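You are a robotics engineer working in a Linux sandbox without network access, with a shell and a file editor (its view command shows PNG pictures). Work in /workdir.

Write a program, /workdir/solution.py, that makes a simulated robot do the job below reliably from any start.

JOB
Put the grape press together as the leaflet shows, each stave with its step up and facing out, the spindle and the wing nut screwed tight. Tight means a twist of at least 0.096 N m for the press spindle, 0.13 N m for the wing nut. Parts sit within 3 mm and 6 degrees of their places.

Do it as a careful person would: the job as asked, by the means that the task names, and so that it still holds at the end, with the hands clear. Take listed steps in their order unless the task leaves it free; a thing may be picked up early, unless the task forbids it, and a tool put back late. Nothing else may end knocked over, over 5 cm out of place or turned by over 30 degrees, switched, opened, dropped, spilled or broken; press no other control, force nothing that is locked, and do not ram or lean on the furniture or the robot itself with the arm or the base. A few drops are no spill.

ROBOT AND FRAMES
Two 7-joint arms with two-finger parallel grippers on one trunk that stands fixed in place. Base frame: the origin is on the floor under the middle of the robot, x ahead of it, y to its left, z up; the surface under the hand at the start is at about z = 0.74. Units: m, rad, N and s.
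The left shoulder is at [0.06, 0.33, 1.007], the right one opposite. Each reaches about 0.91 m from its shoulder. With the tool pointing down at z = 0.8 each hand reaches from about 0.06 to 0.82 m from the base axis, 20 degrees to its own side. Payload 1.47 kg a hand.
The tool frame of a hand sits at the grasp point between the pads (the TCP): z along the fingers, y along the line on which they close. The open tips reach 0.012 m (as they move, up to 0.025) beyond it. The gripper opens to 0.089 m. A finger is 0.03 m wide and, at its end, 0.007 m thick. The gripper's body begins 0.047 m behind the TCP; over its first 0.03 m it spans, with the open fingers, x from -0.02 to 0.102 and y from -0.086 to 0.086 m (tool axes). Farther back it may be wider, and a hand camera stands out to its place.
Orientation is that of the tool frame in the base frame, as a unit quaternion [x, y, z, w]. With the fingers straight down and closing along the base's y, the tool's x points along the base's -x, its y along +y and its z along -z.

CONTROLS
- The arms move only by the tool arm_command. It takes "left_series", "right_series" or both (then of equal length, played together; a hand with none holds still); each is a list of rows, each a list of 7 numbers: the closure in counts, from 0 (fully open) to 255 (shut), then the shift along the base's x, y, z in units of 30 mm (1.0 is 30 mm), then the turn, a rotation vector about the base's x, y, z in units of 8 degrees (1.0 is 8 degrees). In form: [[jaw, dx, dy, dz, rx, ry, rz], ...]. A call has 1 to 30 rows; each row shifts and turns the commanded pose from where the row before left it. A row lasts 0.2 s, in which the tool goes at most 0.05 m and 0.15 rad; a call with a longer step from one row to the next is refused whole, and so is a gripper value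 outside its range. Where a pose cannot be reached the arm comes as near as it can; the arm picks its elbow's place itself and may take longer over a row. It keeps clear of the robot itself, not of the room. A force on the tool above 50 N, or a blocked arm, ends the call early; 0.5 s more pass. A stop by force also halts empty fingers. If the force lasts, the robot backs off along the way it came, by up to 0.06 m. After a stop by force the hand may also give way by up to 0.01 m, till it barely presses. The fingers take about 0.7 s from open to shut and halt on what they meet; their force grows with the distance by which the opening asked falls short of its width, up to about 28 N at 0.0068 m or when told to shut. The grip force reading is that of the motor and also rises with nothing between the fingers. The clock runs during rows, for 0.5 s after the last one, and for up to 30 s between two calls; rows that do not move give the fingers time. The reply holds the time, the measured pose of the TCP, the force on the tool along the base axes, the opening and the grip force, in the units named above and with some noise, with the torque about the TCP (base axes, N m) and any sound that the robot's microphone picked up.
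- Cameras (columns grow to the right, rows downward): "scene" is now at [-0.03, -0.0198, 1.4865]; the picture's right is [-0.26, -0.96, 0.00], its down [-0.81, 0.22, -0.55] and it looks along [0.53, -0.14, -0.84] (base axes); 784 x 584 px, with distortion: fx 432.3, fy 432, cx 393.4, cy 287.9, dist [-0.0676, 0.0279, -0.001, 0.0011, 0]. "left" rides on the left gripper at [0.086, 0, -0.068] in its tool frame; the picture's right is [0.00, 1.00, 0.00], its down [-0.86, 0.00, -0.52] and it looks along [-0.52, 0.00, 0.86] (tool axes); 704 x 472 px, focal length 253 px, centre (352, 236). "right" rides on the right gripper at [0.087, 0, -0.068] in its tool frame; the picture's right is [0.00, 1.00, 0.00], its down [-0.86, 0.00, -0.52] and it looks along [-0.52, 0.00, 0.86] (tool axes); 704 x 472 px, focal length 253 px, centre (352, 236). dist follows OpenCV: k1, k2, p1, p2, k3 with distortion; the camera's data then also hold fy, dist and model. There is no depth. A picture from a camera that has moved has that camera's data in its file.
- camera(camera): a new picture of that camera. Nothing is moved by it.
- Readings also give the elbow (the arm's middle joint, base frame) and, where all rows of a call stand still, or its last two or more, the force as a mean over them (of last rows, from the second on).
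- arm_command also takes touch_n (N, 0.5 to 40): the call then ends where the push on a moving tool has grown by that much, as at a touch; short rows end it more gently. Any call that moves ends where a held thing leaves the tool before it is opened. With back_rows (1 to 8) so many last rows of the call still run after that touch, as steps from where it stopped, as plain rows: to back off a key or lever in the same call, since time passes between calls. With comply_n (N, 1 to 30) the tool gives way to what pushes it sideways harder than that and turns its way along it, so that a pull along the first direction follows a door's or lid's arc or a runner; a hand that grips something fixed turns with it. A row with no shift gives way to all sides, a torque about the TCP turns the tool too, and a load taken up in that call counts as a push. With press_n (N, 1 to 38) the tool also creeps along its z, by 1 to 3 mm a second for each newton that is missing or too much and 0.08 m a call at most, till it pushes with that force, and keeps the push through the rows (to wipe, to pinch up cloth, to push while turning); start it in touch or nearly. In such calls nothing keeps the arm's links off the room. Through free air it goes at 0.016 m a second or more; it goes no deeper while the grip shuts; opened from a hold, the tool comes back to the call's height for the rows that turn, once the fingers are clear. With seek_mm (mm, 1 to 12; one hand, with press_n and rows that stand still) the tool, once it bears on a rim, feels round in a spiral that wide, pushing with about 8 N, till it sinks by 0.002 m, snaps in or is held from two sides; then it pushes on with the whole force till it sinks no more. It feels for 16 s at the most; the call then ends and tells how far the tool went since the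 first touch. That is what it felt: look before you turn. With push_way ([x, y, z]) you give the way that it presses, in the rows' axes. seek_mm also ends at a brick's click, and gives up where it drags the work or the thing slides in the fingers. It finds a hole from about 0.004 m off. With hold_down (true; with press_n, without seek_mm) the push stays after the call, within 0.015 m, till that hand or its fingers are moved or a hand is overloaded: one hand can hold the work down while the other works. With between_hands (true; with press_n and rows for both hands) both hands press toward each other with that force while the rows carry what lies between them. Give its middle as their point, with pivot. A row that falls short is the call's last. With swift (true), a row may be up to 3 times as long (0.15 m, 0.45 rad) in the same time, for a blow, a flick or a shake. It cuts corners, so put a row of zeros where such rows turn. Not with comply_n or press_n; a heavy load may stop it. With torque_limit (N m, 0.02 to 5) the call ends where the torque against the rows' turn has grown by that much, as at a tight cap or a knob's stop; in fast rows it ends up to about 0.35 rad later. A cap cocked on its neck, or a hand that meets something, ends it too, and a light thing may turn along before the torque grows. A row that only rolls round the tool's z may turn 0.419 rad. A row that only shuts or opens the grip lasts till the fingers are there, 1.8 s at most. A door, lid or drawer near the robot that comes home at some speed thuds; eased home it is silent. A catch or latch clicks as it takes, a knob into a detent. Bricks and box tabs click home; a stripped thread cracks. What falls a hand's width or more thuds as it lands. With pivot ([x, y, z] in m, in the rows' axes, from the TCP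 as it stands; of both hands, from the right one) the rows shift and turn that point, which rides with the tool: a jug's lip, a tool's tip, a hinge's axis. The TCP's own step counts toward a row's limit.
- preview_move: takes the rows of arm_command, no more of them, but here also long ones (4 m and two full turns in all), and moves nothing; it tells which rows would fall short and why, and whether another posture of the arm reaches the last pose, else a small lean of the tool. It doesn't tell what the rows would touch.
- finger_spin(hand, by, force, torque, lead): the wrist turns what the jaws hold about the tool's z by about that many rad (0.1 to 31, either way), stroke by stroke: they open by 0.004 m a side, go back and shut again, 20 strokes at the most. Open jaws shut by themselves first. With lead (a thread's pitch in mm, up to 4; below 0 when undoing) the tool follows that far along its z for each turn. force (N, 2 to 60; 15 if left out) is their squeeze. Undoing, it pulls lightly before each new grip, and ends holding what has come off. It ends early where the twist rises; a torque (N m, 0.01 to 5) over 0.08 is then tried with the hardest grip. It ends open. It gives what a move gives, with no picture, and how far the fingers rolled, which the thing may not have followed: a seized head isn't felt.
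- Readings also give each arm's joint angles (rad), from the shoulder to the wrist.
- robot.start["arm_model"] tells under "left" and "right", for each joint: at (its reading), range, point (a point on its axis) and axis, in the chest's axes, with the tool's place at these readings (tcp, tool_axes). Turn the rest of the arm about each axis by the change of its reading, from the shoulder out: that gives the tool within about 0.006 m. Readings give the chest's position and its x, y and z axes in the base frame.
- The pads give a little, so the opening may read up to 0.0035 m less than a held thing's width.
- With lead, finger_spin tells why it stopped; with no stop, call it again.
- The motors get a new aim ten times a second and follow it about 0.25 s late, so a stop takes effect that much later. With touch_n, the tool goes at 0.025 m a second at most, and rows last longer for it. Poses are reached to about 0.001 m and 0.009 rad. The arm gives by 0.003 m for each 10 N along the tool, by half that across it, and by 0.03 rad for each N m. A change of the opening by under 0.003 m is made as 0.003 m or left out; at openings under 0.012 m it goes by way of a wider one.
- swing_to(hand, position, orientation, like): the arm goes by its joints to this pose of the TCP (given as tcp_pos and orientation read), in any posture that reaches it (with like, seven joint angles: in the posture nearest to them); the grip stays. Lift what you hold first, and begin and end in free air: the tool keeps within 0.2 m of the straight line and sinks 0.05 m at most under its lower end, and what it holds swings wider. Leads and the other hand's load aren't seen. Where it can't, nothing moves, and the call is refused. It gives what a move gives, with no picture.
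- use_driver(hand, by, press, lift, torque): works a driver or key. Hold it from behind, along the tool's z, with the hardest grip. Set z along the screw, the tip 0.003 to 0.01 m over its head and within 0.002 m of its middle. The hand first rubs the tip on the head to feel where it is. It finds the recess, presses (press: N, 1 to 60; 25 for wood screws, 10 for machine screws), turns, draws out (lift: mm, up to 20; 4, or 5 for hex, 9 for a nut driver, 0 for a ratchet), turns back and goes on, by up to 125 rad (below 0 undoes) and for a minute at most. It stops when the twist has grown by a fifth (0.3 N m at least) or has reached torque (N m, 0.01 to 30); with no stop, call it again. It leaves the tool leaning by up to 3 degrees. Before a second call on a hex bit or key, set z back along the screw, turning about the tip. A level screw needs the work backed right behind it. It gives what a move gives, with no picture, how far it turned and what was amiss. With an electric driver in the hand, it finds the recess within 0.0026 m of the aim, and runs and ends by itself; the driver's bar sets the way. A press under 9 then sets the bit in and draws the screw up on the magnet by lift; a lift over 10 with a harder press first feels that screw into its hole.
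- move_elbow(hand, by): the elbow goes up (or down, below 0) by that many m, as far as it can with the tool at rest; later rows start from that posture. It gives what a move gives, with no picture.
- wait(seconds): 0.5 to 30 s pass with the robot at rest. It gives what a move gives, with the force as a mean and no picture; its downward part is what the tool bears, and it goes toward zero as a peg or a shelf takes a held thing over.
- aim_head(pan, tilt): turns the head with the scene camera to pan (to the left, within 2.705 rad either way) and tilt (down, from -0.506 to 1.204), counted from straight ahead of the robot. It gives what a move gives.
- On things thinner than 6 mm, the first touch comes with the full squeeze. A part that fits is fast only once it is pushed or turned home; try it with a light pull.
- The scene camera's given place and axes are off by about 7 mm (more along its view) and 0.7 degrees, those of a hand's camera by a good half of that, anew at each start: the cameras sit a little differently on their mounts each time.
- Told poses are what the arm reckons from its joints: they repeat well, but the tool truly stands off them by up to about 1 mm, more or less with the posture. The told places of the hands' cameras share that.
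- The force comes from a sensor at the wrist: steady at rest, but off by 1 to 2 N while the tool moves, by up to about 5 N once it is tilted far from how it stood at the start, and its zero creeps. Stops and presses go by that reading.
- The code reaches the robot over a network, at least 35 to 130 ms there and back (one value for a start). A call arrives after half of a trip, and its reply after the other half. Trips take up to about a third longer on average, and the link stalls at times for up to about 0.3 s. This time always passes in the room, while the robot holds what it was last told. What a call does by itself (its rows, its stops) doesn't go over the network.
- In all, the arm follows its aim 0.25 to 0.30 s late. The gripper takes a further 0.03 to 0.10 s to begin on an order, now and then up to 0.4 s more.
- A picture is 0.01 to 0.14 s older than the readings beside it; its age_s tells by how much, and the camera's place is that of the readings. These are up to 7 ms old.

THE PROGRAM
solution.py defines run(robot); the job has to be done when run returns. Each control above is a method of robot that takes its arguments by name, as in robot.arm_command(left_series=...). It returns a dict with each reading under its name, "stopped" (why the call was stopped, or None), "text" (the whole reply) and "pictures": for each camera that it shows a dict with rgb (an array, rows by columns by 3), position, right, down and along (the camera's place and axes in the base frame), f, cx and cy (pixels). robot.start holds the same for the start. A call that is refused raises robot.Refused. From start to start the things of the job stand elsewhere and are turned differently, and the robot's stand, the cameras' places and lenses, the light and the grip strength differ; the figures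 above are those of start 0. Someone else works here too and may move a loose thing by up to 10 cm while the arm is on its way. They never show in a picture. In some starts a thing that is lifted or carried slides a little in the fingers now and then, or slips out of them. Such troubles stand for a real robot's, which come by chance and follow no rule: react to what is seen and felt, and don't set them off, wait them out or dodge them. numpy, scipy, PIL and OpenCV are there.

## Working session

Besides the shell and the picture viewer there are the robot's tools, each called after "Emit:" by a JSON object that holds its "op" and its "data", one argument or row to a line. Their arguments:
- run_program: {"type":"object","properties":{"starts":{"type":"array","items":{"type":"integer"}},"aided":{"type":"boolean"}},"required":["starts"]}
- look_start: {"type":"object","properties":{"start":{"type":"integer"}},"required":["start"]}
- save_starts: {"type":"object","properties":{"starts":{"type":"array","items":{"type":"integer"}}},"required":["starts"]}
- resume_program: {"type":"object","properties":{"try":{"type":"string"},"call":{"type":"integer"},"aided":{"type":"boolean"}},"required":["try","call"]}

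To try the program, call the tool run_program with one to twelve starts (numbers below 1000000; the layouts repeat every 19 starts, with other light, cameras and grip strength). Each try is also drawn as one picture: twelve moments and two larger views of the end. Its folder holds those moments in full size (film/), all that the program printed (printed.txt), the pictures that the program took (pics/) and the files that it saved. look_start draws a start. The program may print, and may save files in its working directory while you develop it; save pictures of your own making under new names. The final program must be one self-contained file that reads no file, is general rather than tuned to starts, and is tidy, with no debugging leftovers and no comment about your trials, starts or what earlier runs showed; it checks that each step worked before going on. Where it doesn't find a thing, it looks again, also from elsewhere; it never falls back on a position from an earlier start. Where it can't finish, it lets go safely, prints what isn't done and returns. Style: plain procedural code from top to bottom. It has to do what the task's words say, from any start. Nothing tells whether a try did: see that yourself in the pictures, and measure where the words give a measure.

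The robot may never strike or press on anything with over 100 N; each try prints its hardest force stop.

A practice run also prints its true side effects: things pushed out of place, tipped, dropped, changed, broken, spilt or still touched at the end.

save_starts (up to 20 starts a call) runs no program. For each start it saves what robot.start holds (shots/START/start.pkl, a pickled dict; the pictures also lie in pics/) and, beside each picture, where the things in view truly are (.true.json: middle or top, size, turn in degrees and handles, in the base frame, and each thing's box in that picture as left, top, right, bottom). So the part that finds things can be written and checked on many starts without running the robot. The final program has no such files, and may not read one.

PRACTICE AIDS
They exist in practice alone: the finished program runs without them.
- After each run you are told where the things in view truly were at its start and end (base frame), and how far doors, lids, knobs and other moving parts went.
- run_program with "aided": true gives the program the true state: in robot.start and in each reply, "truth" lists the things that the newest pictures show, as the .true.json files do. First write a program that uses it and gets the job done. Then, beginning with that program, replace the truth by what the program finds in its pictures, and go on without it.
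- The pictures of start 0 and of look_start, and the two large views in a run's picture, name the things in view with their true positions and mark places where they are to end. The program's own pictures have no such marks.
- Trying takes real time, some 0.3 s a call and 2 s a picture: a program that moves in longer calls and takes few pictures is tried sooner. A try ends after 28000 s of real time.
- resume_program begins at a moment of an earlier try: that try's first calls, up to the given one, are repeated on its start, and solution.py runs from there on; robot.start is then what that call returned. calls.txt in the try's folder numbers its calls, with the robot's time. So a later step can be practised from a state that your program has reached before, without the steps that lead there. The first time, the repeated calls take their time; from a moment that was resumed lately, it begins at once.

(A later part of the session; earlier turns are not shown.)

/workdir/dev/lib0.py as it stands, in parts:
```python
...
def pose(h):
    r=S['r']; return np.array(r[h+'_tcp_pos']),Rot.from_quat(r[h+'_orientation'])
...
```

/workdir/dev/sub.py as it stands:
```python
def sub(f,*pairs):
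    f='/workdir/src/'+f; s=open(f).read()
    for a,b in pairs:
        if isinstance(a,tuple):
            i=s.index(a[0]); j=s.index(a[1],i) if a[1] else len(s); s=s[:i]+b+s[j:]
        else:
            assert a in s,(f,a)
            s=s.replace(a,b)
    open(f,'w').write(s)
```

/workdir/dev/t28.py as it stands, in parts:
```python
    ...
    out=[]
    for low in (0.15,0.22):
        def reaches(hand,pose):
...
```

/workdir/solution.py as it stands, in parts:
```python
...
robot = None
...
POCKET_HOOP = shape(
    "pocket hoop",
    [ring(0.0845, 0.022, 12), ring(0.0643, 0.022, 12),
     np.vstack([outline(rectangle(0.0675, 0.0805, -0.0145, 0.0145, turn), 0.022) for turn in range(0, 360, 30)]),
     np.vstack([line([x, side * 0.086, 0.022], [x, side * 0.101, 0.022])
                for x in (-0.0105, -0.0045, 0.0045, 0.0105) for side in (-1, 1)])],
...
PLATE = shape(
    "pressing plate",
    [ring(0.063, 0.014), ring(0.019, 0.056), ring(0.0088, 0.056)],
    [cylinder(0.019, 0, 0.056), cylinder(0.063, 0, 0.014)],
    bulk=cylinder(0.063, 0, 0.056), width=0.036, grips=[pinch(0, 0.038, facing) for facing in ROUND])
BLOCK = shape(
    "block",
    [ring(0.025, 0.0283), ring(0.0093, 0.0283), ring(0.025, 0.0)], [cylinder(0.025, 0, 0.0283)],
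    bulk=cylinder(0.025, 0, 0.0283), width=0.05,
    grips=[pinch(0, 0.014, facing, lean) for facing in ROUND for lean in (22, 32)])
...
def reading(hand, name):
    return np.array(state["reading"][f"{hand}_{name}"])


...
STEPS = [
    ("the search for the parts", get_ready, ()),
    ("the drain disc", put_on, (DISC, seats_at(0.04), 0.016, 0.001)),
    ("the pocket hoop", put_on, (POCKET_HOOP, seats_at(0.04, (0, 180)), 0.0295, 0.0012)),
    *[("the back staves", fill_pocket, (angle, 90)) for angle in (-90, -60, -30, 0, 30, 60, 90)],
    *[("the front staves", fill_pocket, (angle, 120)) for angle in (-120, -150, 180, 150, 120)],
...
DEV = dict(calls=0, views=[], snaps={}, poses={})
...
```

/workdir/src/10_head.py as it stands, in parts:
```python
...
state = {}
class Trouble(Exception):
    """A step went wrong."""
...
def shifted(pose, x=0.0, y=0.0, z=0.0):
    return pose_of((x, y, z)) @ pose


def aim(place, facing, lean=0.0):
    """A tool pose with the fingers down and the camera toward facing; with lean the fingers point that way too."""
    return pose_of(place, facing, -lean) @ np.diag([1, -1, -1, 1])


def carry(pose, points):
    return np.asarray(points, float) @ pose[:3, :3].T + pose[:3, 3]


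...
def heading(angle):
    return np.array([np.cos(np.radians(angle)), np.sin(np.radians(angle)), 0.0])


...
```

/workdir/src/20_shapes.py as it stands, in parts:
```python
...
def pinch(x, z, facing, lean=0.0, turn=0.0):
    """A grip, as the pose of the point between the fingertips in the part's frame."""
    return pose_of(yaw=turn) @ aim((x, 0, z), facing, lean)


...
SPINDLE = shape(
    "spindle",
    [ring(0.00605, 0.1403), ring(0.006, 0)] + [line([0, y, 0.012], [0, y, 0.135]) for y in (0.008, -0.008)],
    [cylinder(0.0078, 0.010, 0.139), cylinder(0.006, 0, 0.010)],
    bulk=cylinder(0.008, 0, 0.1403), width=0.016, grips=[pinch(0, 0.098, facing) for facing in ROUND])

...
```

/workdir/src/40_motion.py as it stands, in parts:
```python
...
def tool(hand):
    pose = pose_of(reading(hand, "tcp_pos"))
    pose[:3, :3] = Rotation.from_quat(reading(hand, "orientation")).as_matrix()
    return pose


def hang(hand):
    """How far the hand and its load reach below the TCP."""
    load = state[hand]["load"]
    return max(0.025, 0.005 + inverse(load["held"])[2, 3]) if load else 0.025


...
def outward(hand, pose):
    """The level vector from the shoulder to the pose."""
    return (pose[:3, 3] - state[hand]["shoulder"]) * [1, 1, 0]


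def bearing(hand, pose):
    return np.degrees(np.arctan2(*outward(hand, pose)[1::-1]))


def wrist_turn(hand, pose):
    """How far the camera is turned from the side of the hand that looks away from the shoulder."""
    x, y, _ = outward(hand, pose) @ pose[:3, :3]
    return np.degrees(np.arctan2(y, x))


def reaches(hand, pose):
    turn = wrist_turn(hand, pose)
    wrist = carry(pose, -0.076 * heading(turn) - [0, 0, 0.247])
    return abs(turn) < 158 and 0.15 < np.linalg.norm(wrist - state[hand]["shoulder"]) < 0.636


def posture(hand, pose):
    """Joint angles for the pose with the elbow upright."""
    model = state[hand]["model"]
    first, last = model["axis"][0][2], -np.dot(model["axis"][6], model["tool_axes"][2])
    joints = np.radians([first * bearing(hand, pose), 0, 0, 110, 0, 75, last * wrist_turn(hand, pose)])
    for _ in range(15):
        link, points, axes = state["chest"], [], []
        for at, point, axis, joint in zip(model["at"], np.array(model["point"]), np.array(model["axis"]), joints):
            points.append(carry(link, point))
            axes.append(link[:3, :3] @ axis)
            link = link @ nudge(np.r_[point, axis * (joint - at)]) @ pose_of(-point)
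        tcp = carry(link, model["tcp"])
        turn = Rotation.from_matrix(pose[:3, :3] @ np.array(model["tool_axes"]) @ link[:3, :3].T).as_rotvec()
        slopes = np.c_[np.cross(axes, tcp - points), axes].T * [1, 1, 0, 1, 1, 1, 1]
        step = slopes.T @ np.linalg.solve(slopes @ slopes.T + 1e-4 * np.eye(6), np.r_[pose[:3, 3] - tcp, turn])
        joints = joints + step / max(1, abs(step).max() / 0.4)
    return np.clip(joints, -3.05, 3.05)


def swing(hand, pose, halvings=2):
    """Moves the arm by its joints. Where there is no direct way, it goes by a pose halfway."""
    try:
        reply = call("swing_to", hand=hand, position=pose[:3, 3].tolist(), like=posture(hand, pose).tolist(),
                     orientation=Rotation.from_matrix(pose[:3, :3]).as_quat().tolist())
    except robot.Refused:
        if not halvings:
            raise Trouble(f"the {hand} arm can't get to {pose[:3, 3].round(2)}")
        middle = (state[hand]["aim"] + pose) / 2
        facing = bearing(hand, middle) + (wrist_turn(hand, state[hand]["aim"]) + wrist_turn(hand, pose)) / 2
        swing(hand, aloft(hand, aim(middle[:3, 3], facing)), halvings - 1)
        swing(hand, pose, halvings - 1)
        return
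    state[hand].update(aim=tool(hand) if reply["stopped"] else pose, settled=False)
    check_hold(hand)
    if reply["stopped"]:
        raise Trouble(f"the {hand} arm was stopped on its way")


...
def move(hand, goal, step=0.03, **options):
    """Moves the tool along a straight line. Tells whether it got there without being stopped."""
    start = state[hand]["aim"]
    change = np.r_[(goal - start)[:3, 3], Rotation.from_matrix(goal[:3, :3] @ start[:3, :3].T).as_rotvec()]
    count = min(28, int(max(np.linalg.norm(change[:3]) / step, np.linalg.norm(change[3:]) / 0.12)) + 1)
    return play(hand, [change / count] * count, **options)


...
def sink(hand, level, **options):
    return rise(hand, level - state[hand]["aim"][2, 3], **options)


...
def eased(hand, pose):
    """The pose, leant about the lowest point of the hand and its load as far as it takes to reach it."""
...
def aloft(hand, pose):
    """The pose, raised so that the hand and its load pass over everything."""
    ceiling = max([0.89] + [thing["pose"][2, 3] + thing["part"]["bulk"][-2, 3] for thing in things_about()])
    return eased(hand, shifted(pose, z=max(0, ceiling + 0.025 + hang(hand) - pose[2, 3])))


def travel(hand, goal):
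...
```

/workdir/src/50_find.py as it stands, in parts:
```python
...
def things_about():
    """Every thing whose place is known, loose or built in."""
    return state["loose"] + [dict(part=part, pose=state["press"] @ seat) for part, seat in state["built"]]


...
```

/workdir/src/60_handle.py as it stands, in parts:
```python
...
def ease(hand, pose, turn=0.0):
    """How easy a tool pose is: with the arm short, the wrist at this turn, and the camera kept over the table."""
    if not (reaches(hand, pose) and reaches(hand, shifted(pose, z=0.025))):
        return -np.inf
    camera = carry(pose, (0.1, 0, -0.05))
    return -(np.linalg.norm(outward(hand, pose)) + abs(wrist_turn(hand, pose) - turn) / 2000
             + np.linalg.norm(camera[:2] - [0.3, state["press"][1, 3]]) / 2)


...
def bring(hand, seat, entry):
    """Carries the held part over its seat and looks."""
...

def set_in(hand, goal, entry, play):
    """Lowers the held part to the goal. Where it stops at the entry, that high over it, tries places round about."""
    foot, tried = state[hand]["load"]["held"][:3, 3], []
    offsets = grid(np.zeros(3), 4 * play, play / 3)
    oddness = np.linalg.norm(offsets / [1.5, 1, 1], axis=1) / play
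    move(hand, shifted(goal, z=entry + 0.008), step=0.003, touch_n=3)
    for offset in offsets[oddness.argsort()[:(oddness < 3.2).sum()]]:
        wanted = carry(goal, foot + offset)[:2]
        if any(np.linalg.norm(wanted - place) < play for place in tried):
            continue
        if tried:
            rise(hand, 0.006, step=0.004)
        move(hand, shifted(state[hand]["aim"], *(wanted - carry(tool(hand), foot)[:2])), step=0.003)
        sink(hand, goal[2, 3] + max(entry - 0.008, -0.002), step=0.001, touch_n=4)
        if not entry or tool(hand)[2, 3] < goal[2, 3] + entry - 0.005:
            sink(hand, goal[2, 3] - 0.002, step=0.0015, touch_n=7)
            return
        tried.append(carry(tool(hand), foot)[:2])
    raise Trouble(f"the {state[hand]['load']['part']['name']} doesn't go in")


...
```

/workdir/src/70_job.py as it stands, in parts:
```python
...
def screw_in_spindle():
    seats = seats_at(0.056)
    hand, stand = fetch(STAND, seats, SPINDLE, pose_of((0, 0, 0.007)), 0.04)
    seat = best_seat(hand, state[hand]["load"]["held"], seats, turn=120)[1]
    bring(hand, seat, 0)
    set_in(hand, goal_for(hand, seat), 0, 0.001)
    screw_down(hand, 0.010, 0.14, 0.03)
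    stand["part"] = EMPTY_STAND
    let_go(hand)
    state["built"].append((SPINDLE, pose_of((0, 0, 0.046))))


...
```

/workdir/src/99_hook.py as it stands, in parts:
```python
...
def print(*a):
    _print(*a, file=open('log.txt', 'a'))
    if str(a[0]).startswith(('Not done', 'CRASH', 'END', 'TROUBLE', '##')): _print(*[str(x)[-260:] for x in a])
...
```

```bash
cd /workdir && cp -r src old/src_027 && cat > /tmp/e.py <<'E'
exec(open('/workdir/dev/sub.py').read())
sub('40_motion.py',
(('def reaches(hand, pose):','def posture('),'''def stretch(hand, pose):
    """How far the wrist is from the shoulder."""
    wrist = carry(pose, -0.076 * heading(wrist_turn(hand, pose)) - [0, 0, 0.247])
    return np.linalg.norm(wrist - state[hand]["shoulder"])


def reaches(hand, pose):
    return abs(wrist_turn(hand, pose)) < 158 and 0.15 < stretch(hand, pose) < 0.636


'''),
('''Where there is no direct way, it goes by a pose halfway."""''','''Where there is no direct way, it goes by a pose halfway, or else straight."""'''),
(('''        if not halvings:''','''        return
    state[hand].update(aim=tool'''),'''        if halvings:
            middle = (state[hand]["aim"] + pose) / 2
            facing = bearing(hand, middle) + (wrist_turn(hand, state[hand]["aim"]) + wrist_turn(hand, pose)) / 2
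            swing(hand, aloft(hand, aim(middle[:3, 3], facing)), halvings - 1)
            swing(hand, pose, halvings - 1)
        elif not move(hand, pose) or abs(tool(hand) - pose).max() > 0.03:
            raise Trouble(f"the {hand} arm can't get to {pose[:3, 3].round(2)}")
'''),
('''    ceiling = max([0.89] + [thing["pose"][2, 3] + thing["part"]["bulk"][-2, 3] for thing in things_about()])
    return eased(hand, shifted(pose, z=max(0, ceiling + 0.025 + hang(hand) - pose[2, 3])))''',
'''    ceiling = max([0.89] + [thing["pose"][2, 3] + thing["part"]["bulk"][-2, 3] for thing in things_about()])
    load = state[hand]["load"]
    room = 0.06 if load and load["part"] is SPINDLE else 0.025
    return eased(hand, shifted(pose, z=max(0, ceiling + room + hang(hand) - pose[2, 3])))'''))
sub('20_shapes.py',('pinch(0, 0.098, facing)','pinch(0, 0.076, facing)'))
sub('60_handle.py',
('''    """How easy a tool pose is: with the arm short, the wrist at this turn, and the camera kept over the table."""''',
 '''    """How easy a tool pose is: the arm short but not folded, the wrist at this turn, the camera over the table."""'''),
('''    return -(np.linalg.norm(outward(hand, pose)) + abs(wrist_turn(hand, pose) - turn) / 2000
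             + np.linalg.norm(camera[:2] - [0.3, state["press"][1, 3]]) / 2)''',
'''    return -(np.linalg.norm(outward(hand, pose)) + 2 * max(0, 0.25 - stretch(hand, pose))
             + abs(wrist_turn(hand, pose) - turn) / 2000 + np.linalg.norm(camera[:2] - [0.3, state["press"][1, 3]]) / 2)'''),
('''def set_in(hand''','''def slide_home(hand, level):
    """Lowers the held part till the tool is at this level, more firmly where the part sticks."""
    for force in (7, 9, 12, 15):
        sink(hand, level - 0.002, step=0.0015, touch_n=force)
        if tool(hand)[2, 3] < level + 0.003:
            return


def set_in(hand'''),
('''            sink(hand, goal[2, 3] - 0.002, step=0.0015, touch_n=7)
''','''            slide_home(hand, goal[2, 3])
'''))
E
python3 /tmp/e.py; sed -i 's/^    for low in (0.15,0.22):/    for low in (0.15,):/' dev/t28.py; python3 dev/t28.py; grep -h " SET " runs/02[57]_start*/log.txt | sed 's/calls.*\[//; s/\]//' | awk '{n=$2; if ($3!="left" && $3!="right") n=$2 $3; z=$NF; if (z=="") z=$(NF-1); print n, z}' | sort -k1,1 -k2,2g | awk '{a[$1]=a[$1]" "$2; c[$1]++} END {for (k in a) {n=split(a[k],v," "); print k, n, v[1], v[int(n/2)+1], v[n-3], v[n-2], v[n-1], v[n]}}'
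```

```text
0 025_start114 ['pressing plate r 0.255', 'wing nut r 0.202']
5 025_start100 ['top hoop l 0.258', 'block l 0.257', 'pressing plate r 0.193', 'wing nut r 0.188']
6 027_start120 ['top hoop l 0.259', 'block l 0.257']
7 027_start121 ['block l 0.247']
8 027_start122 ['top hoop l 0.233', 'pressing plate r 0.240']
9 027_start123 ['top hoop l 0.256', 'block l 0.243', 'pressing plate r 0.192', 'drain disc r 0.177', 'wing nut l 0.224']
10 027_start124 ['top hoop l 0.252']
11 027_start125 ['top hoop l 0.242', 'block l 0.260', 'pressing plate r 0.245', 'drain disc r 0.221']
12 027_start126 []
13 027_start127 ['top hoop l 0.251', 'pressing plate r 0.224']
14 027_start128 ['top hoop l 0.236', 'pressing plate r 0.177', 'drain disc r 0.211']
15 027_start129 ['block l 0.258', 'block l 0.248', 'pressing plate r 0.226']
16 027_start130 ['block l 0.259']
17 027_start131 ['top hoop l 0.189', 'pressing plate r 0.191', 'drain disc r 0.191']
spindle 22 0.4 1.1 1.5 1.6 2.7 28.3
pockethoop 24 -0.9 -0.4 0.1 0.1 0.2 0.3
draindisc 26 -0.3 0.2 0.7 0.8 1.5 15.9
block 37 -0.8 1. 3.3 4.2 21.1 52.2
tophoop 23 -1.9 -1.1 -0.3 -0.2 -0.2 0.3
wingnut 17 -1.3 -0.1 0.5 0.8 0.8 1.
pressingplate 19 -2.5 -1.9 -1.4 -1.3 -1.1 -0.6
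stave 291 -2.1 -0. 0.4 0.4 1.1 2.7
```

```bash
cd /workdir && python3 - <<'E'
exec(open('/workdir/dev/sub.py').read())
sub('70_job.py',('    bring(hand, seat, 0)\n','    bring(hand, seat, 0.03)\n'))
E
ls dev; grep -l truth dev/*.py; grep -h -B1 -A3 "truth" dev/x*.py | head -40; python3 -c "
import json;d=json.load(open('/workdir/shots/3/pics/000_right.true.json'));print(d.keys());print(d['things'][:2])"
```

```text
ba.py
cal.pkl
cam.py
e1.py
e10.py
e11.py
e2.py
e3.py
e4.py
e5.py
e6.py
e7.py
e8.py
e9.py
final.py
found.pkl
lib0.py
m0.pkl
meas.py
mont.py
rack.pkl
resume.py
sub.py
t.py
t1.py
t10.py
t11.py
t12.py
t13.py
t14.py
t15.py
t16.py
t17.py
t18.py
t19.py
t2.py
t20.py
t21.py
t22.py
t23.py
t24.py
t25.py
t26.py
t27.py
t28.py
t29.py
t3.py
t4.py
t5.py
t6.py
t7.py
t8.py
t9.py
x1.py
x_drop1.py
x_drop2.py
x_plate.py
x_swing.py
dev/e1.py
dev/e11.py
dev/e6.py
dev/lib0.py
dict_keys(['time_s', 'things'])
[{'name': 'press base', 'centre': [0.48, -0.041, 0.774], 'size': [0.225, 0.25, 0.069], 'yaw': -87.0, 'tilt': 0, 'foot_top_z': [0.74, 0.809], 'box': [362, 89, 522, 261]}, {'name': 'drain disc', 'centre': [0.382, -0.509, 0.748], 'size': [0.124, 0.124, 0.016], 'yaw': 96.0, 'tilt': 0, 'foot_top_z': [0.74, 0.756], 'box': [57, 57, 157, 156]}]
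```

```bash
cd /workdir && cat dev/x_plate.py dev/x_drop2.py; grep -n truth dev/e11.py dev/lib0.py | head
```

```text
def preview(hand, goal):
    start = state[hand]['aim']
    d = (goal - start)[:3, 3] / 0.03; r = np.degrees(Rotation.from_matrix(goal[:3, :3] @ start[:3, :3].T).as_rotvec()) / 8
    t = wrist_turn(hand, goal); w = carry(goal, -0.076 * heading(t) - [0, 0, 0.247])
    try:
        text = robot.preview_move(**{hand + '_series': [[0, *d.tolist(), *r.tolist()]]})['text']
    except robot.Refused as e: text = 'REF ' + str(e)
    print('PREV', _mm(goal), 'turn %.0f dist %.3f' % (t, np.linalg.norm(w - state[hand]['shoulder'])), text.replace('\n', ' ')[:330])

def experiment():
    seats = seats_at(0.112)
    hand, thing = fetch(BLOCK, seats)
    seat = best_seat(hand, state[hand]["load"]["held"], seats)[1]
    bring(hand, seat, 0.0743)
    goal = goal_for(hand, seat)
    set_in(hand, goal, 0.0743, 0.002)
    def gap(tag): print('## GAP', tag, '%.1f' % ((tool(hand)[2, 3] - goal[2, 3]) * 1000), reading(hand, 'wrist_force'))
    gap('start')
    for k in range(3):
        rise(hand, -0.002, step=0.001, touch_n=8); gap('press')
        a = np.radians(np.arange(0, 361, 45) + 20 * k); pts = np.r_[[[0, 0]], np.c_[np.cos(a), np.sin(a)] * 0.0012, [[0, 0]]]
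        play(hand, [np.r_[d, 0, 0, 0, 0] for d in np.diff(pts, axis=0)]); gap('stir')
        rise(hand, 0.003, step=0.003)
        sink(hand, goal[2, 3] - 0.002, step=0.0015, touch_n=7); gap('again')
    let_go(hand)
    travel(hand, aim((0.42, 0.3, 0.977), -30))
    for x in (0.36, 0.38, 0.40, 0.42):
        for z, lean in ((0.977, 32), (0.977, 22), (0.85, 32), (0.85, 22)):
            preview(hand, aim((x, 0.297, z), -30, lean))

def slip(hand, height):
    """opens the jaws a little during the lift"""
    n = int(height / 0.027); w = state[hand]['load']['part']['width'] + 0.005
    jaw = int(255 * (1 - w / FULL_OPENING))
    series = [[255 if i < n - 1 else jaw, 0, 0, 0.9, 0, 0, 0] for i in range(n + 1)] + [[jaw] + [0] * 6] * 5
    state[hand]['load'] = None
    call('arm_command', **{hand + '_series': series})
    state[hand].update(aim=tool(hand), jaw=0)
    play(hand, [np.zeros(6)] * 3)

def two_views(hand, centre):
    for turn in (55, -55):
        facing = bearing(hand, centre) + turn
        travel(hand, aim([*centre[:2, 3], 0.97] - 0.04 * heading(facing), facing, 18))
        print('## VIEW', look(hand)['n']) if turn < 0 else look(hand)

def experiment():
    P = state['press']
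    for part in (NUT, BLOCK, PLATE, DISC, POCKET_HOOP, TOP_HOOP):
        for h in (0.11, 0.14, 0.085):
            try:
                hand, thing = fetch(part, seats_at(0.06))
            except Trouble:
                break
            old = thing['pose']; slip(hand, h)
            view = look(hand); s = scan(view, part, old, 0.13, but=thing)
            print('##', part['name'], h, 'moved %.0f worth %.2f' % (apart(s[0][1], old) * 1000, s[0][0]) if s else 'LOST')
            if not s:
                two_views(hand, old); forget(thing); break
            thing['pose'] = s[0][1]
    try:
        hand, stand = fetch(STAND, seats_at(0.06), SPINDLE, pose_of((0, 0, 0.007)), 0.04)
        slip(hand, 0.085); two_views(hand, stand['pose'])
        for k in range(2):
            rack = find(state['rack'])
            hand, slot, grip = stave_ways([(slot, rack["pose"] @ SLOTS[slot]) for slot in state["slots"]], 0)[0]
            sight(hand, rack, rack["pose"] @ SLOTS[slot] @ grip, 0.026)
            grasp(hand, STAVE, rack["pose"] @ SLOTS[slot], grip, 0.0204); empty_slot(rack, slot)
            slip(hand, 0.085); two_views(hand, rack['pose'] @ SLOTS[slot])
    except Trouble:
        pass
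pocket = lambda angle: pose_of((0, 0, 0.04), angle) @ pose_of((0.074, 0, 0))
dev/e11.py:11:    T=robot.start['truth']
dev/lib0.py:67:    c['truth']=r.get('truth')
```

```bash
cd /workdir && cat > dev/x_plate2.py <<'E'

def truth(tag, hand):
    r = robot.camera(camera=hand); DEV['calls'] += 1
    print('##', tag, [(t['name'][:14], t['centre'], t['tilt']) for t in r['truth'] if any(k in t['name'] for k in ('plate', 'base', 'pocket'))])
_let_go = let_go
def let_go(hand):
    load = state[hand]['load']
    way = state['press'][:3, 0]
    if load and load['part'] is POCKET_HOOP:
        move(hand, shifted(state[hand]['aim'], *(-0.001 * way)), step=0.001); print('## hoop F', reading(hand, 'wrist_force'))
    if load and load['part'] is PLATE:
        move(hand, shifted(state[hand]['aim'], *(0.003 * way)), step=0.0005, touch_n=2.5); print('## plate F', reading(hand, 'wrist_force'))
    _let_go(hand)
    if load and load['part'] in (PLATE, BLOCK) if False else load and load['part']['name'] in ('pressing plate', 'block') or not load: truth(load['part']['name'] if load else 'screwed', hand)
STEPS[:] = [s for s in STEPS if 'staves' not in s[0] and 'top hoop' not in s[0]]
E
cat src/*.py dev/x_plate2.py > solution.py
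```

```text
(no output)
```

Emit:
{"op": "run_program", "data": {
  "starts": [121,122,123],
  "aided": true
}}

```text
start 121: the program ran to its end; ended at 689 s after 364 calls; force stops 0; side effects: none; picture: runs/029_start121/film.png
truly, at the start (base frame, m): press base middle [0.549, -0.09, 0.774], turned -90.0 degrees; drain disc middle [0.41, -0.57, 0.748], turned 0.0 degrees; pocket hoop middle [0.595, -0.324, 0.751], turned -90.0 degrees; oak stave middle [0.685, 0.35, 0.798], turned -100.0 degrees; oak stave middle [0.676, 0.3, 0.798], turned -100.0 degrees; oak stave middle [0.667, 0.251, 0.798], turned -100.0 degrees; oak stave middle [0.658, 0.202, 0.798], turned -100.0 degrees; oak stave middle [0.649, 0.153, 0.798], turned -100.0 degrees; oak stave middle [0.64, 0.104, 0.798], turned -100.0 degrees; oak stave middle [0.744, 0.339, 0.798], turned -100.0 degrees; oak stave middle [0.735, 0.29, 0.798], turned -100.0 degrees; oak stave middle [0.726, 0.24, 0.798], turned -100.0 degrees; oak stave middle [0.717, 0.191, 0.798], turned -100.0 degrees; oak stave middle [0.708, 0.142, 0.798], turned -100.0 degrees; oak stave middle [0.699, 0.093, 0.798], turned -100.0 degrees; top hoop middle [0.509, 0.133, 0.75], turned 174.0 degrees
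truly, at the end (base frame, m): press base middle [0.549, -0.09, 0.774], turned -90.0 degrees; pocket hoop middle [0.561, -0.09, 0.791], turned -90.0 degrees; oak stave middle [0.685, 0.35, 0.798], turned -100.0 degrees; oak stave middle [0.676, 0.3, 0.798], turned -100.0 degrees; oak stave middle [0.667, 0.251, 0.798], turned -100.0 degrees; oak stave middle [0.658, 0.202, 0.798], turned -100.0 degrees; oak stave middle [0.649, 0.153, 0.798], turned -100.0 degrees; oak stave middle [0.64, 0.104, 0.798], turned -100.0 degrees; oak stave middle [0.744, 0.339, 0.798], turned -100.0 degrees; oak stave middle [0.735, 0.29, 0.798], turned -100.0 degrees; oak stave middle [0.726, 0.24, 0.798], turned -100.0 degrees; oak stave middle [0.717, 0.191, 0.798], turned -100.0 degrees; oak stave middle [0.708, 0.142, 0.798], turned -100.0 degrees; oak stave middle [0.699, 0.093, 0.798], turned -100.0 degrees; top hoop middle [0.509, 0.133, 0.75], turned 174.0 degrees; pressing plate middle [0.561, -0.09, 0.824], turned -14.0 degrees
TROUBLE c75 the drain disc isn't between the fingers
## screwed [('press base', [0.549, -0.09, 0.774], 0), ('pocket hoop', [0.595, -0.324, 0.751], 0)]
## hoop F [ 1.3 -0.3 -1.2]
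## screwed [('press base', [0.549, -0.09, 0.774], 0), ('pocket hoop', [0.561, -0.09, 0.791], 0)]
## plate F [-1.3  0.  -1.7]
## pressing plate [('press base', [0.549, -0.09, 0.774], 0), ('pocket hoop', [0.561, -0.09, 0.791], 0)]
## block [('press base', [0.549, -0.09, 0.774], 0), ('pocket hoop', [0.561, -0.09, 0.791], 0)]
## block [('press base', [0.549, -0.09, 0.774], 0), ('pocket hoop', [0.561, -0.09, 0.791], 0)]
## screwed [('press base', [0.549, -0.09, 0.774], 0), ('pocket hoop', [0.561, -0.09, 0.791], 0)]
END calls 364 cpu 47

start 122: the program ran to its end; ended at 677 s after 343 calls; force stops 0; side effects: none; picture: runs/029_start122/film.png
truly, at the start (base frame, m): press base middle [0.499, -0.04, 0.774], turned -90.0 degrees; drain disc middle [0.365, -0.503, 0.748], turned -17.0 degrees; pocket hoop middle [0.533, -0.273, 0.751], turned -88.0 degrees; oak stave middle [0.626, 0.402, 0.798], turned -101.0 degrees; oak stave middle [0.617, 0.353, 0.798], turned -101.0 degrees; oak stave middle [0.607, 0.304, 0.798], turned -101.0 degrees; oak stave middle [0.598, 0.255, 0.798], turned -101.0 degrees; oak stave middle [0.589, 0.206, 0.798], turned -101.0 degrees; oak stave middle [0.58, 0.156, 0.798], turned -101.0 degrees; oak stave middle [0.685, 0.391, 0.798], turned -101.0 degrees; oak stave middle [0.676, 0.342, 0.798], turned -101.0 degrees; oak stave middle [0.666, 0.293, 0.798], turned -101.0 degrees; oak stave middle [0.657, 0.244, 0.798], turned -101.0 degrees; oak stave middle [0.648, 0.194, 0.798], turned -101.0 degrees; oak stave middle [0.639, 0.145, 0.798], turned -101.0 degrees; top hoop middle [0.348, 0.214, 0.75], turned 57.0 degrees
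truly, at the end (base frame, m): press base middle [0.499, -0.04, 0.774], turned -90.0 degrees; drain disc middle [0.513, -0.039, 0.788], turned 71.0 degrees; pocket hoop middle [0.511, -0.039, 0.791], turned -90.0 degrees; oak stave middle [0.626, 0.402, 0.798], turned -101.0 degrees; oak stave middle [0.617, 0.353, 0.798], turned -101.0 degrees; oak stave middle [0.607, 0.304, 0.798], turned -101.0 degrees; oak stave middle [0.598, 0.255, 0.798], turned -101.0 degrees; oak stave middle [0.589, 0.206, 0.798], turned -101.0 degrees; oak stave middle [0.58, 0.156, 0.798], turned -101.0 degrees; oak stave middle [0.685, 0.391, 0.798], turned -101.0 degrees; oak stave middle [0.676, 0.342, 0.798], turned -101.0 degrees; oak stave middle [0.666, 0.293, 0.798], turned -101.0 degrees; oak stave middle [0.657, 0.244, 0.798], turned -101.0 degrees; oak stave middle [0.648, 0.194, 0.798], turned -101.0 degrees; oak stave middle [0.639, 0.145, 0.798], turned -101.0 degrees; top hoop middle [0.348, 0.214, 0.75], turned 57.0 degrees
## hoop F [-1.  -0.7  1.2]
## screwed [('press base', [0.499, -0.04, 0.774], 0), ('pocket hoop', [0.511, -0.039, 0.791], 0)]
## plate F [-1.1  0.1 -1.6]
## pressing plate [('press base', [0.499, -0.04, 0.774], 0), ('pocket hoop', [0.511, -0.039, 0.791], 0)]
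## block [('press base', [0.499, -0.04, 0.774], 0), ('pocket hoop', [0.511, -0.039, 0.791], 0)]
## block [('press base', [0.499, -0.04, 0.774], 0), ('pocket hoop', [0.511, -0.039, 0.791], 0)]
## screwed [('press base', [0.499, -0.04, 0.774], 0), ('pocket hoop', [0.511, -0.039, 0.791], 0)]
END calls 343 cpu 48

start 123: the program ran to its end; ended at 648 s after 330 calls; force stops 0; side effects: none; picture: runs/029_start123/film.png
truly, at the start (base frame, m): press base middle [0.45, -0.04, 0.774], turned -90.0 degrees; drain disc middle [0.303, -0.403, 0.748], turned -97.0 degrees; pocket hoop middle [0.486, -0.3, 0.751], turned -89.0 degrees; oak stave middle [0.618, 0.386, 0.798], turned -100.0 degrees; oak stave middle [0.608, 0.336, 0.798], turned -100.0 degrees; oak stave middle [0.599, 0.287, 0.798], turned -100.0 degrees; oak stave middle [0.59, 0.238, 0.798], turned -100.0 degrees; oak stave middle [0.581, 0.189, 0.798], turned -100.0 degrees; oak stave middle [0.572, 0.14, 0.798], turned -100.0 degrees; oak stave middle [0.677, 0.375, 0.798], turned -100.0 degrees; oak stave middle [0.667, 0.326, 0.798], turned -100.0 degrees; oak stave middle [0.658, 0.276, 0.798], turned -100.0 degrees; oak stave middle [0.649, 0.227, 0.798], turned -100.0 degrees; oak stave middle [0.64, 0.178, 0.798], turned -100.0 degrees; oak stave middle [0.631, 0.129, 0.798], turned -100.0 degrees; top hoop middle [0.437, 0.186, 0.75], turned -85.0 degrees
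truly, at the end (base frame, m): press base middle [0.449, -0.041, 0.774], turned -90.0 degrees; drain disc middle [0.463, -0.04, 0.788], turned 7.0 degrees; pocket hoop middle [0.462, -0.04, 0.791], turned -90.0 degrees; oak stave middle [0.618, 0.386, 0.798], turned -100.0 degrees; oak stave middle [0.608, 0.336, 0.798], turned -100.0 degrees; oak stave middle [0.599, 0.287, 0.798], turned -100.0 degrees; oak stave middle [0.59, 0.238, 0.798], turned -100.0 degrees; oak stave middle [0.581, 0.189, 0.798], turned -100.0 degrees; oak stave middle [0.572, 0.14, 0.798], turned -100.0 degrees; oak stave middle [0.677, 0.375, 0.798], turned -100.0 degrees; oak stave middle [0.667, 0.326, 0.798], turned -100.0 degrees; oak stave middle [0.658, 0.276, 0.798], turned -100.0 degrees; oak stave middle [0.649, 0.227, 0.798], turned -100.0 degrees; oak stave middle [0.64, 0.178, 0.798], turned -100.0 degrees; oak stave middle [0.631, 0.129, 0.798], turned -100.0 degrees; top hoop middle [0.437, 0.186, 0.75], turned -85.0 degrees
## hoop F [ 2.3 -0.3 -0.1]
## screwed [('press base', [0.449, -0.041, 0.774], 0), ('pocket hoop', [0.461, -0.04, 0.791], 0)]
## plate F [-0.5 -0.6 -1.6]
## pressing plate [('press base', [0.449, -0.041, 0.774], 0), ('pocket hoop', [0.461, -0.04, 0.791], 0)]
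## block [('press base', [0.449, -0.041, 0.774], 0), ('pocket hoop', [0.461, -0.04, 0.791], 0)]
## block [('press base', [0.449, -0.041, 0.774], 0), ('pocket hoop', [0.461, -0.04, 0.791], 0)]
## screwed [('press base', [0.449, -0.041, 0.774], 0), ('pocket hoop', [0.462, -0.04, 0.791], 0)]
END calls 330 cpu 44
```

```bash
cd /workdir; for s in 121 122 123; do echo == $s; grep "SET \|TROUBLE\|REFUSED" runs/029_start$s/log.txt | cut -c1-150; done; grep -n -B14 -A8 "TROUBLE c75" runs/029_start121/log.txt | cut -c1-220
```

```text
== 121
TROUBLE c75 the drain disc isn't between the fingers
  SET drain disc right calls 4 off [-0.3 -0.6 -0.6]
  SET pocket hoop right calls 4 off [-0.2  0.3 -0.2]
  SET spindle right calls 4 off [0.1 0.3 0.6]
  SET pressing plate right calls 4 off [-0.2 -0.  -1.6]
  SET block left calls 4 off [-0.3 -0.   0.2]
  SET block left calls 13 off [-2.  -0.4  1.6]
  SET wing nut right calls 7 off [ 0.7 -0.4 -0.4]
== 122
  SET drain disc right calls 13 off [-2.1  0.4  0.5]
  SET pocket hoop right calls 4 off [-0.1 -0.1 -0.6]
  SET spindle right calls 4 off [ 0.8 -0.5  1.1]
  SET pressing plate right calls 4 off [-0.1 -0.2 -1.7]
  SET block left calls 4 off [0.4 0.1 0.1]
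  SET block left calls 4 off [0.1 0.2 0.1]
  SET wing nut right calls 4 off [-0.2  0.1 -0.3]
== 123
  SET drain disc right calls 4 off [-0.6  0.3 -0.1]
  SET pocket hoop right calls 4 off [ 0.4  0.4 -0.7]
  SET spindle right calls 4 off [-0.4  0.3  0.8]
  SET pressing plate right calls 4 off [ 0.   0.6 -1.6]
  SET block left calls 4 off [-0.1 -0.9  0.8]
  SET block left calls 4 off [ 0.2 -0.7  0.1]
  SET wing nut left calls 4 off [-0.2 -1.2 -1. ]
66-   FIT v67 scan/refit spindle's stand [586.6 -479.6 741.0|14.8 t0.0] q0.98 moved [0.1 0.0 -0.0|-0.2 t0.0]
67-   FIT v67 scan/refit spindle's stand [304.4 -556.3 741.0|0.3 t0.0] q0.57 moved [-0.0 0.4 -0.0|-0.7 t0.0]
68-   FIT v67 scan/refit wing nut [366.8 -89.0 741.1|-59.5 t0.0] q0.90 moved [0.5 0.2 0.0|0.5 t0.0]
69-   FIT v67 scan/refit wing nut [438.0 -63.8 741.0|66.7 t0.0] q0.57 moved [0.1 -0.5 0.0|-2.3 t0.0]
70-   FIT v67 scan/refit wing nut [369.4 -111.2 741.0|-72.3 t0.0] q0.58 moved [-0.5 0.1 0.0|-2.3 t0.0]
71-STEP 01 the drain disc  call 67 cpu 39
72- c68 124 r travel/swing [408.9 -571.1 940.3|72.8 t0.2] F[-0.3, 0.2, 0.1] T[-0.03, -0.05, -0.01] w88.8 
73- c69 127 r sight/travel [408.9 -570.9 845.1|72.8 t0.1] F[-0.4, 0.2, 0.3] T[-0.02, -0.06, 0.0] w88.8 
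74- c70 128 r sight/set_jaws [408.9 -570.8 845.1|72.8 t0.1] F[-0.5, 0.1, 0.2] T[0.0, -0.08, -0.01] w60.8 
75-   FIT v71 sight/refit drain disc [409.3 -570.4 740.9|-0.1 t0.0] q0.76 moved [0.3 -0.2 -0.1|2.1 t0.0]
76- c72 130 r fetch/grasp [408.7 -570.7 809.5|74.6 t0.2] F[-0.5, -0.1, 0.1] T[0.02, -0.09, 0.0] w60.8 
77- c73 132 r fetch/grasp [409.1 -571.1 779.5|74.6 t0.2] F[-0.3, 0.2, 0.2] T[-0.03, -0.05, 0.0] w60.8 
78- c74 134 r fetch/grasp [409.1 -571.3 769.3|74.6 t0.2] F[-0.4, 0.0, 0.2] T[0.01, -0.06, 0.0] w60.8 
79- c75 135 r grasp/set_jaws [409.1 -571.4 769.3|75.0 t0.2] F[-0.4, -0.1, 0.3] T[0.01, -0.07, 0.01] w0.0 
80:TROUBLE c75 the drain disc isn't between the fingers
81- c76 137 r let_go/set_jaws [409.1 -571.4 769.3|75.0 t0.2] F[-0.4, 0.1, 0.1] T[0.0, -0.06, 0.0] w10.0 
82- c77 138 r let_go/rise [408.9 -570.3 794.7|75.0 t0.2] F[-0.3, 0.0, 0.1] T[-0.01, -0.04, 0.0] w10.0 
83-## screwed [('press base', [0.549, -0.09, 0.774], 0), ('pocket hoop', [0.595, -0.324, 0.751], 0)]
84-STEP 01 the drain disc  call 78 cpu 39
85- c79 140 r sight/travel [408.9 -570.8 940.0|75.0 t0.2] F[-0.3, 0.0, 0.2] T[0.0, -0.04, -0.01] w10.0 
86- c80 141 r travel/swing [409.0 -570.9 939.8|75.0 t0.2] F[-0.4, 0.0, 0.2] T[0.01, -0.05, 0.0] w10.0 
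87- c81 144 r sight/travel [409.9 -570.8 845.1|75.0 t0.2] F[-0.3, 0.0, 0.3] T[0.0, -0.05, 0.0] w10.0 
88- c82 145 r sight/set_jaws [409.8 -570.8 845.2|75.0 t0.2] F[-0.2, 0.0, 0.3] T[0.01, -0.03, 0.0] w60.4 
```

```bash
cd /workdir && grep -n -A40 "STEP 03" runs/029_start121/log.txt | cut -c1-200 | head -34; grep -B6 "SET pressing" runs/029_start12[123]/log.txt -A4 | cut -c14-200
```

```text
147:STEP 03 the spindle  call 131 cpu 42
148- c132 234 r sight/travel [497.3 -127.0 940.7|120.0 t0.3] F[-0.7, 0.1, 0.1] T[0.0, -0.11, -0.01] w29.6 
149- c133 236 r travel/swing [587.0 -478.3 940.6|105.0 t0.3] F[-0.7, 0.1, 0.3] T[0.0, -0.11, 0.0] w29.6 
150- c134 238 r sight/travel [587.0 -479.5 924.6|105.0 t0.2] F[-0.6, 0.0, 0.3] T[0.01, -0.09, -0.01] w29.6 
151- c135 239 r sight/set_jaws [586.8 -479.5 923.6|105.0 t0.2] F[-0.4, 0.1, 0.3] T[0.0, -0.06, 0.0] w35.6 
152-   FIT v136 sight/refit spindle's stand [587.2 -479.5 740.6|14.7 t0.0] q0.91 moved [-0.3 0.2 -0.4|-0.1 t0.0]
153- c137 241 r fetch/grasp [587.1 -479.8 888.7|105.0 t0.2] F[-0.6, 0.1, 0.1] T[0.0, -0.1, -0.01] w35.6 
154- c138 243 r fetch/grasp [587.0 -479.3 858.3|105.0 t0.2] F[-0.6, 0.1, 0.4] T[0.0, -0.09, 0.0] w35.6 
155- c139 245 r fetch/grasp [587.6 -479.8 848.3|105.0 t0.2] F[-0.6, 0.0, 0.2] T[0.02, -0.08, 0.0] w35.6 
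156- c140 247 r grasp/set_jaws [587.6 -479.8 848.4|105.0 t0.2] F[-0.6, 0.0, 0.4] T[0.02, -0.11, -0.01] w16.0 
157- c141 249 r grasp/rise [586.9 -479.8 908.3|105.0 t0.2] F[-0.6, 0.0, -1.7] T[0.01, -0.1, 0.0] w16.0 
158- c142 251 r bring/travel [586.9 -479.8 1055.4|105.0 t0.2] F[-0.8, 0.0, -2.0] T[0.02, -0.12, -0.01] w16.0 
159- c143 254 r travel/swing [563.0 -91.4 1054.7|150.0 t0.3] F[-0.5, -0.2, -1.9] T[0.04, -0.07, 0.0] w16.0 
160- c144 257 r bring/travel [561.7 -90.3 957.6|150.0 t0.3] F[-0.6, 0.1, -2.0] T[0.0, -0.09, 0.0] w16.0 
161-   FIT v145 bring/see_press press [561.8 -90.1 741.1|-0.0 t0.0] q0.94 moved [0.2 -0.1 0.1|0.0 t0.0]
162- c146 261 r screw_in_spindle/set_in [562.1 -90.0 904.9|150.0 t0.3] F[-0.7, -0.1, -1.9] T[0.01, -0.1, 0.0] w16.0 
163- c147 262 r screw_in_spindle/set_in [562.0 -91.1 905.3|150.0 t0.3] F[-0.7, 0.1, -1.8] T[0.0, -0.09, 0.0] w16.0 
164- c148 265 r sink/rise [562.1 -90.0 898.4|150.0 t0.3] F[-0.3, 0.3, -2.2] T[0.04, -0.11, 0.0] w16.0 ['stopped in row 10 (right hand): TOUCH']
165- c149 266 r sink/rise [562.2 -90.0 898.4|150.0 t0.3] F[-2.6, -0.1, 2.7] T[0.0, -0.07, 0.01] w16.0 
166-  SET spindle right calls 4 off [0.1 0.3 0.6]
167- c150 268 r screw_down/set_jaws [562.2 -90.0 898.4|150.0 t0.3] F[-2.5, 0.0, 2.8] T[-0.01, -0.04, 0.0] w16.0 
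168- c151 271 r stroke/turn [562.6 -90.2 897.3|-30.3 t0.2] F[0.3, 1.0, 3.4] T[-0.02, -0.2, 0.01] w16.0 
169- c152 272 r sink/rise [562.5 -90.2 897.3|-30.3 t0.2] F[1.9, 1.5, 0.2] T[0.03, -0.26, -0.01] w16.0 
170- c153 274 r screw_down/rise [562.6 -90.2 897.3|-30.4 t0.2] F[0.9, 1.6, -1.4] T[0.02, -0.16, -0.02] w16.0 ['stopped in row 5 (right hand): TOUCH']
171- c154 275 r sink/rise [562.5 -90.2 897.3|-30.3 t0.2] F[2.8, 1.5, -2.6] T[0.01, -0.11, -0.01] w16.0 
172- c155 276 r screw_down/set_jaws [561.8 -90.3 897.2|-30.3 t0.2] F[-0.7, 0.2, 0.2] T[-0.02, -0.1, 0.01] w30.4 
173- c156 279 r screw_in_spindle/screw_down [562.3 -90.2 897.6|149.7 t0.4] F[-0.5, 0.0, 0.1] T[0.01, -0.07, 0.0] w30.4 
174- c157 280 r screw_down/set_jaws [562.4 -90.2 897.6|149.7 t0.4] F[0.0, 0.8, -0.1] T[0.02, -0.1, 0.01] w16.0 
175- c158 284 r stroke/turn [562.4 -90.0 896.5|-30.1 t0.2] F[-0.6, 0.9, 0.1] T[-0.02, -0.1, -0.02] w16.0 
176- c159 285 r screw_down/set_jaws [562.4 -90.4 896.1|-30.1 t0.2] F[-0.8, 0.1, 0.1] T[0.0, -0.13, -0.01] w30.4 
177- c160 288 r screw_in_spindle/screw_down [561.4 -91.0 896.5|150.0 t0.3] F[-0.8, 0.1, 0.1] T[0.0, -0.12, 0.0] w30.4 
178- c161 289 r screw_down/set_jaws [561.8 -90.1 896.7|150.1 t0.4] F[1.7, 2.1, 0.1] T[0.03, -0.07, 0.0] w16.0 
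179- c162 292 r stroke/turn [562.8 -90.3 895.5|-30.2 t0.2] F[1.8, 0.8, 1.8] T[-0.01, -0.12, 0.0] w16.0 
180- c163 294 r screw_down/set_jaws [561.8 -90.2 894.7|-30.2 t0.2] F[-0.5, 0.0, -0.2] T[0.01, -0.07, 0.0] w30.4 
t121/log.txt-  HELD pressing plate [ 0.2 -0.5  1. ] tilt 0.2
t121/log.txt-   FIT v214 bring/see_press press [561.9 -90.1 741.6|-0.1 t0.0] q0.93 moved [0.1 0.0 0.5|-0.1 t0.0]
t121/log.txt- c215 390 r put_on/set_in [562.1 -89.2 999.0|164.9 t0.3] F[-0.8, -0.1, -1.5] T[0.03, -0.1, 0.0] w38.0 
t121/log.txt- c216 392 r put_on/set_in [562.1 -89.3 999.1|164.9 t0.3] F[-0.7, 0.0, -1.4] T[0.01, -0.11, 0.0] w38.0 
t121/log.txt- c217 396 r sink/rise [562.8 -89.5 984.1|164.9 t0.3] F[-0.6, 0.1, -1.2] T[0.01, -0.09, 0.0] w38.0 
t121/log.txt- c218 402 r sink/rise [562.4 -89.6 883.2|164.9 t0.3] F[-0.5, 0.0, -1.5] T[0.02, -0.08, 0.0] w38.0 
t121/log.txt:  SET pressing plate right calls 4 off [-0.2 -0.  -1.6]
t121/log.txt- c219 404 r put_on/let_go [563.4 -89.8 883.3|164.9 t0.3] F[-1.3, 0.0, -1.7] T[0.01, -0.09, 0.0] w38.0 ['stopped in row 7 (right hand): TOUCH']
t121/log.txt-## plate F [-1.3  0.  -1.7]
t121/log.txt- c220 406 r let_go/set_jaws [563.4 -89.9 883.2|164.9 t0.3] F[-0.6, -0.2, 0.3] T[0.06, -0.09, 0.0] w48.4 
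t121/log.txt- c221 407 r let_go/rise [563.4 -89.4 908.3|164.9 t0.2] F[-0.5, -0.1, -0.2] T[0.03, -0.07, 0.0] w48.4 

t122/log.txt-  HELD pressing plate [-1.2  0.3 -0.6] tilt 0.1
t122/log.txt-   FIT v205 bring/see_press press [512.6 -39.5 739.4|-0.2 t0.0] q0.84 moved [0.2 -0.2 0.2|-0.1 t0.0]
t122/log.txt- c206 395 r put_on/set_in [511.1 -39.2 996.4|164.8 t0.3] F[-0.2, 0.3, -1.9] T[-0.04, -0.03, 0.0] w37.6 
t122/log.txt- c207 396 r put_on/set_in [511.1 -39.3 996.4|164.8 t0.3] F[-0.1, 0.4, -1.9] T[-0.06, -0.02, 0.0] w37.6 
t122/log.txt- c208 401 r sink/rise [510.3 -39.4 981.1|164.8 t0.3] F[-0.1, 0.3, -1.9] T[-0.04, -0.01, -0.01] w37.6 
t122/log.txt- c209 407 r sink/rise [510.9 -39.6 880.3|164.8 t0.3] F[0.1, 0.2, -1.8] T[-0.04, 0.02, 0.0] w37.6 
t122/log.txt:  SET pressing plate right calls 4 off [-0.1 -0.2 -1.7]
t122/log.txt- c210 410 r put_on/let_go [512.2 -39.9 879.8|164.8 t0.3] F[-1.1, 0.1, -1.6] T[-0.04, 0.04, 0.0] w37.6 ['stopped in row 8 (right hand): TOUCH']
t122/log.txt-## plate F [-1.1  0.1 -1.6]
t122/log.txt- c211 411 r let_go/set_jaws [512.1 -39.9 879.7|164.8 t0.3] F[-0.1, 0.1, -0.4] T[-0.03, -0.02, 0.0] w47.2 
t122/log.txt- c212 413 r let_go/rise [512.6 -39.7 905.0|164.8 t0.3] F[-0.1, 0.1, -0.4] T[-0.02, -0.02, -0.01] w47.2 

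t123/log.txt-  HELD pressing plate [ 0.1 -0.4  1.2] tilt 0.3
t123/log.txt-   FIT v193 bring/see_press press [461.4 -40.7 740.9|-0.2 t0.0] q0.91 moved [0.1 0.1 0.4|-0.0 t0.0]
t123/log.txt- c194 364 r put_on/set_in [461.7 -41.0 998.0|164.8 t0.2] F[0.4, 0.5, -1.4] T[-0.09, 0.07, 0.02] w36.8 
t123/log.txt- c195 365 r put_on/set_in [461.8 -39.8 998.4|164.8 t0.1] F[0.2, -0.1, -1.5] T[0.0, 0.04, 0.01] w36.8 
t123/log.txt- c196 370 r sink/rise [461.8 -40.3 982.9|164.8 t0.1] F[-0.1, 0.1, -1.4] T[-0.03, -0.01, 0.02] w35.2 
t123/log.txt- c197 377 r sink/rise [461.4 -39.9 882.4|164.8 t0.1] F[0.0, 0.1, -1.3] T[-0.01, 0.01, 0.02] w35.2 
t123/log.txt:  SET pressing plate right calls 4 off [ 0.   0.6 -1.6]
t123/log.txt- c198 379 r put_on/let_go [462.2 -40.4 882.1|164.8 t0.1] F[-0.5, -0.6, -1.6] T[-0.08, 0.11, 0.02] w35.2 ['stopped in row 6 (right hand): TOUCH']
t123/log.txt-## plate F [-0.5 -0.6 -1.6]
t123/log.txt- c199 380 r let_go/set_jaws [462.3 -39.9 882.1|164.8 t0.2] F[-0.3, 0.4, 0.3] T[-0.06, -0.04, 0.02] w45.4 
t123/log.txt- c200 382 r let_go/rise [461.4 -39.7 907.5|164.8 t0.4] F[0.1, -0.2, -0.2] T[0.02, 0.02, 0.02] w45.4 
```

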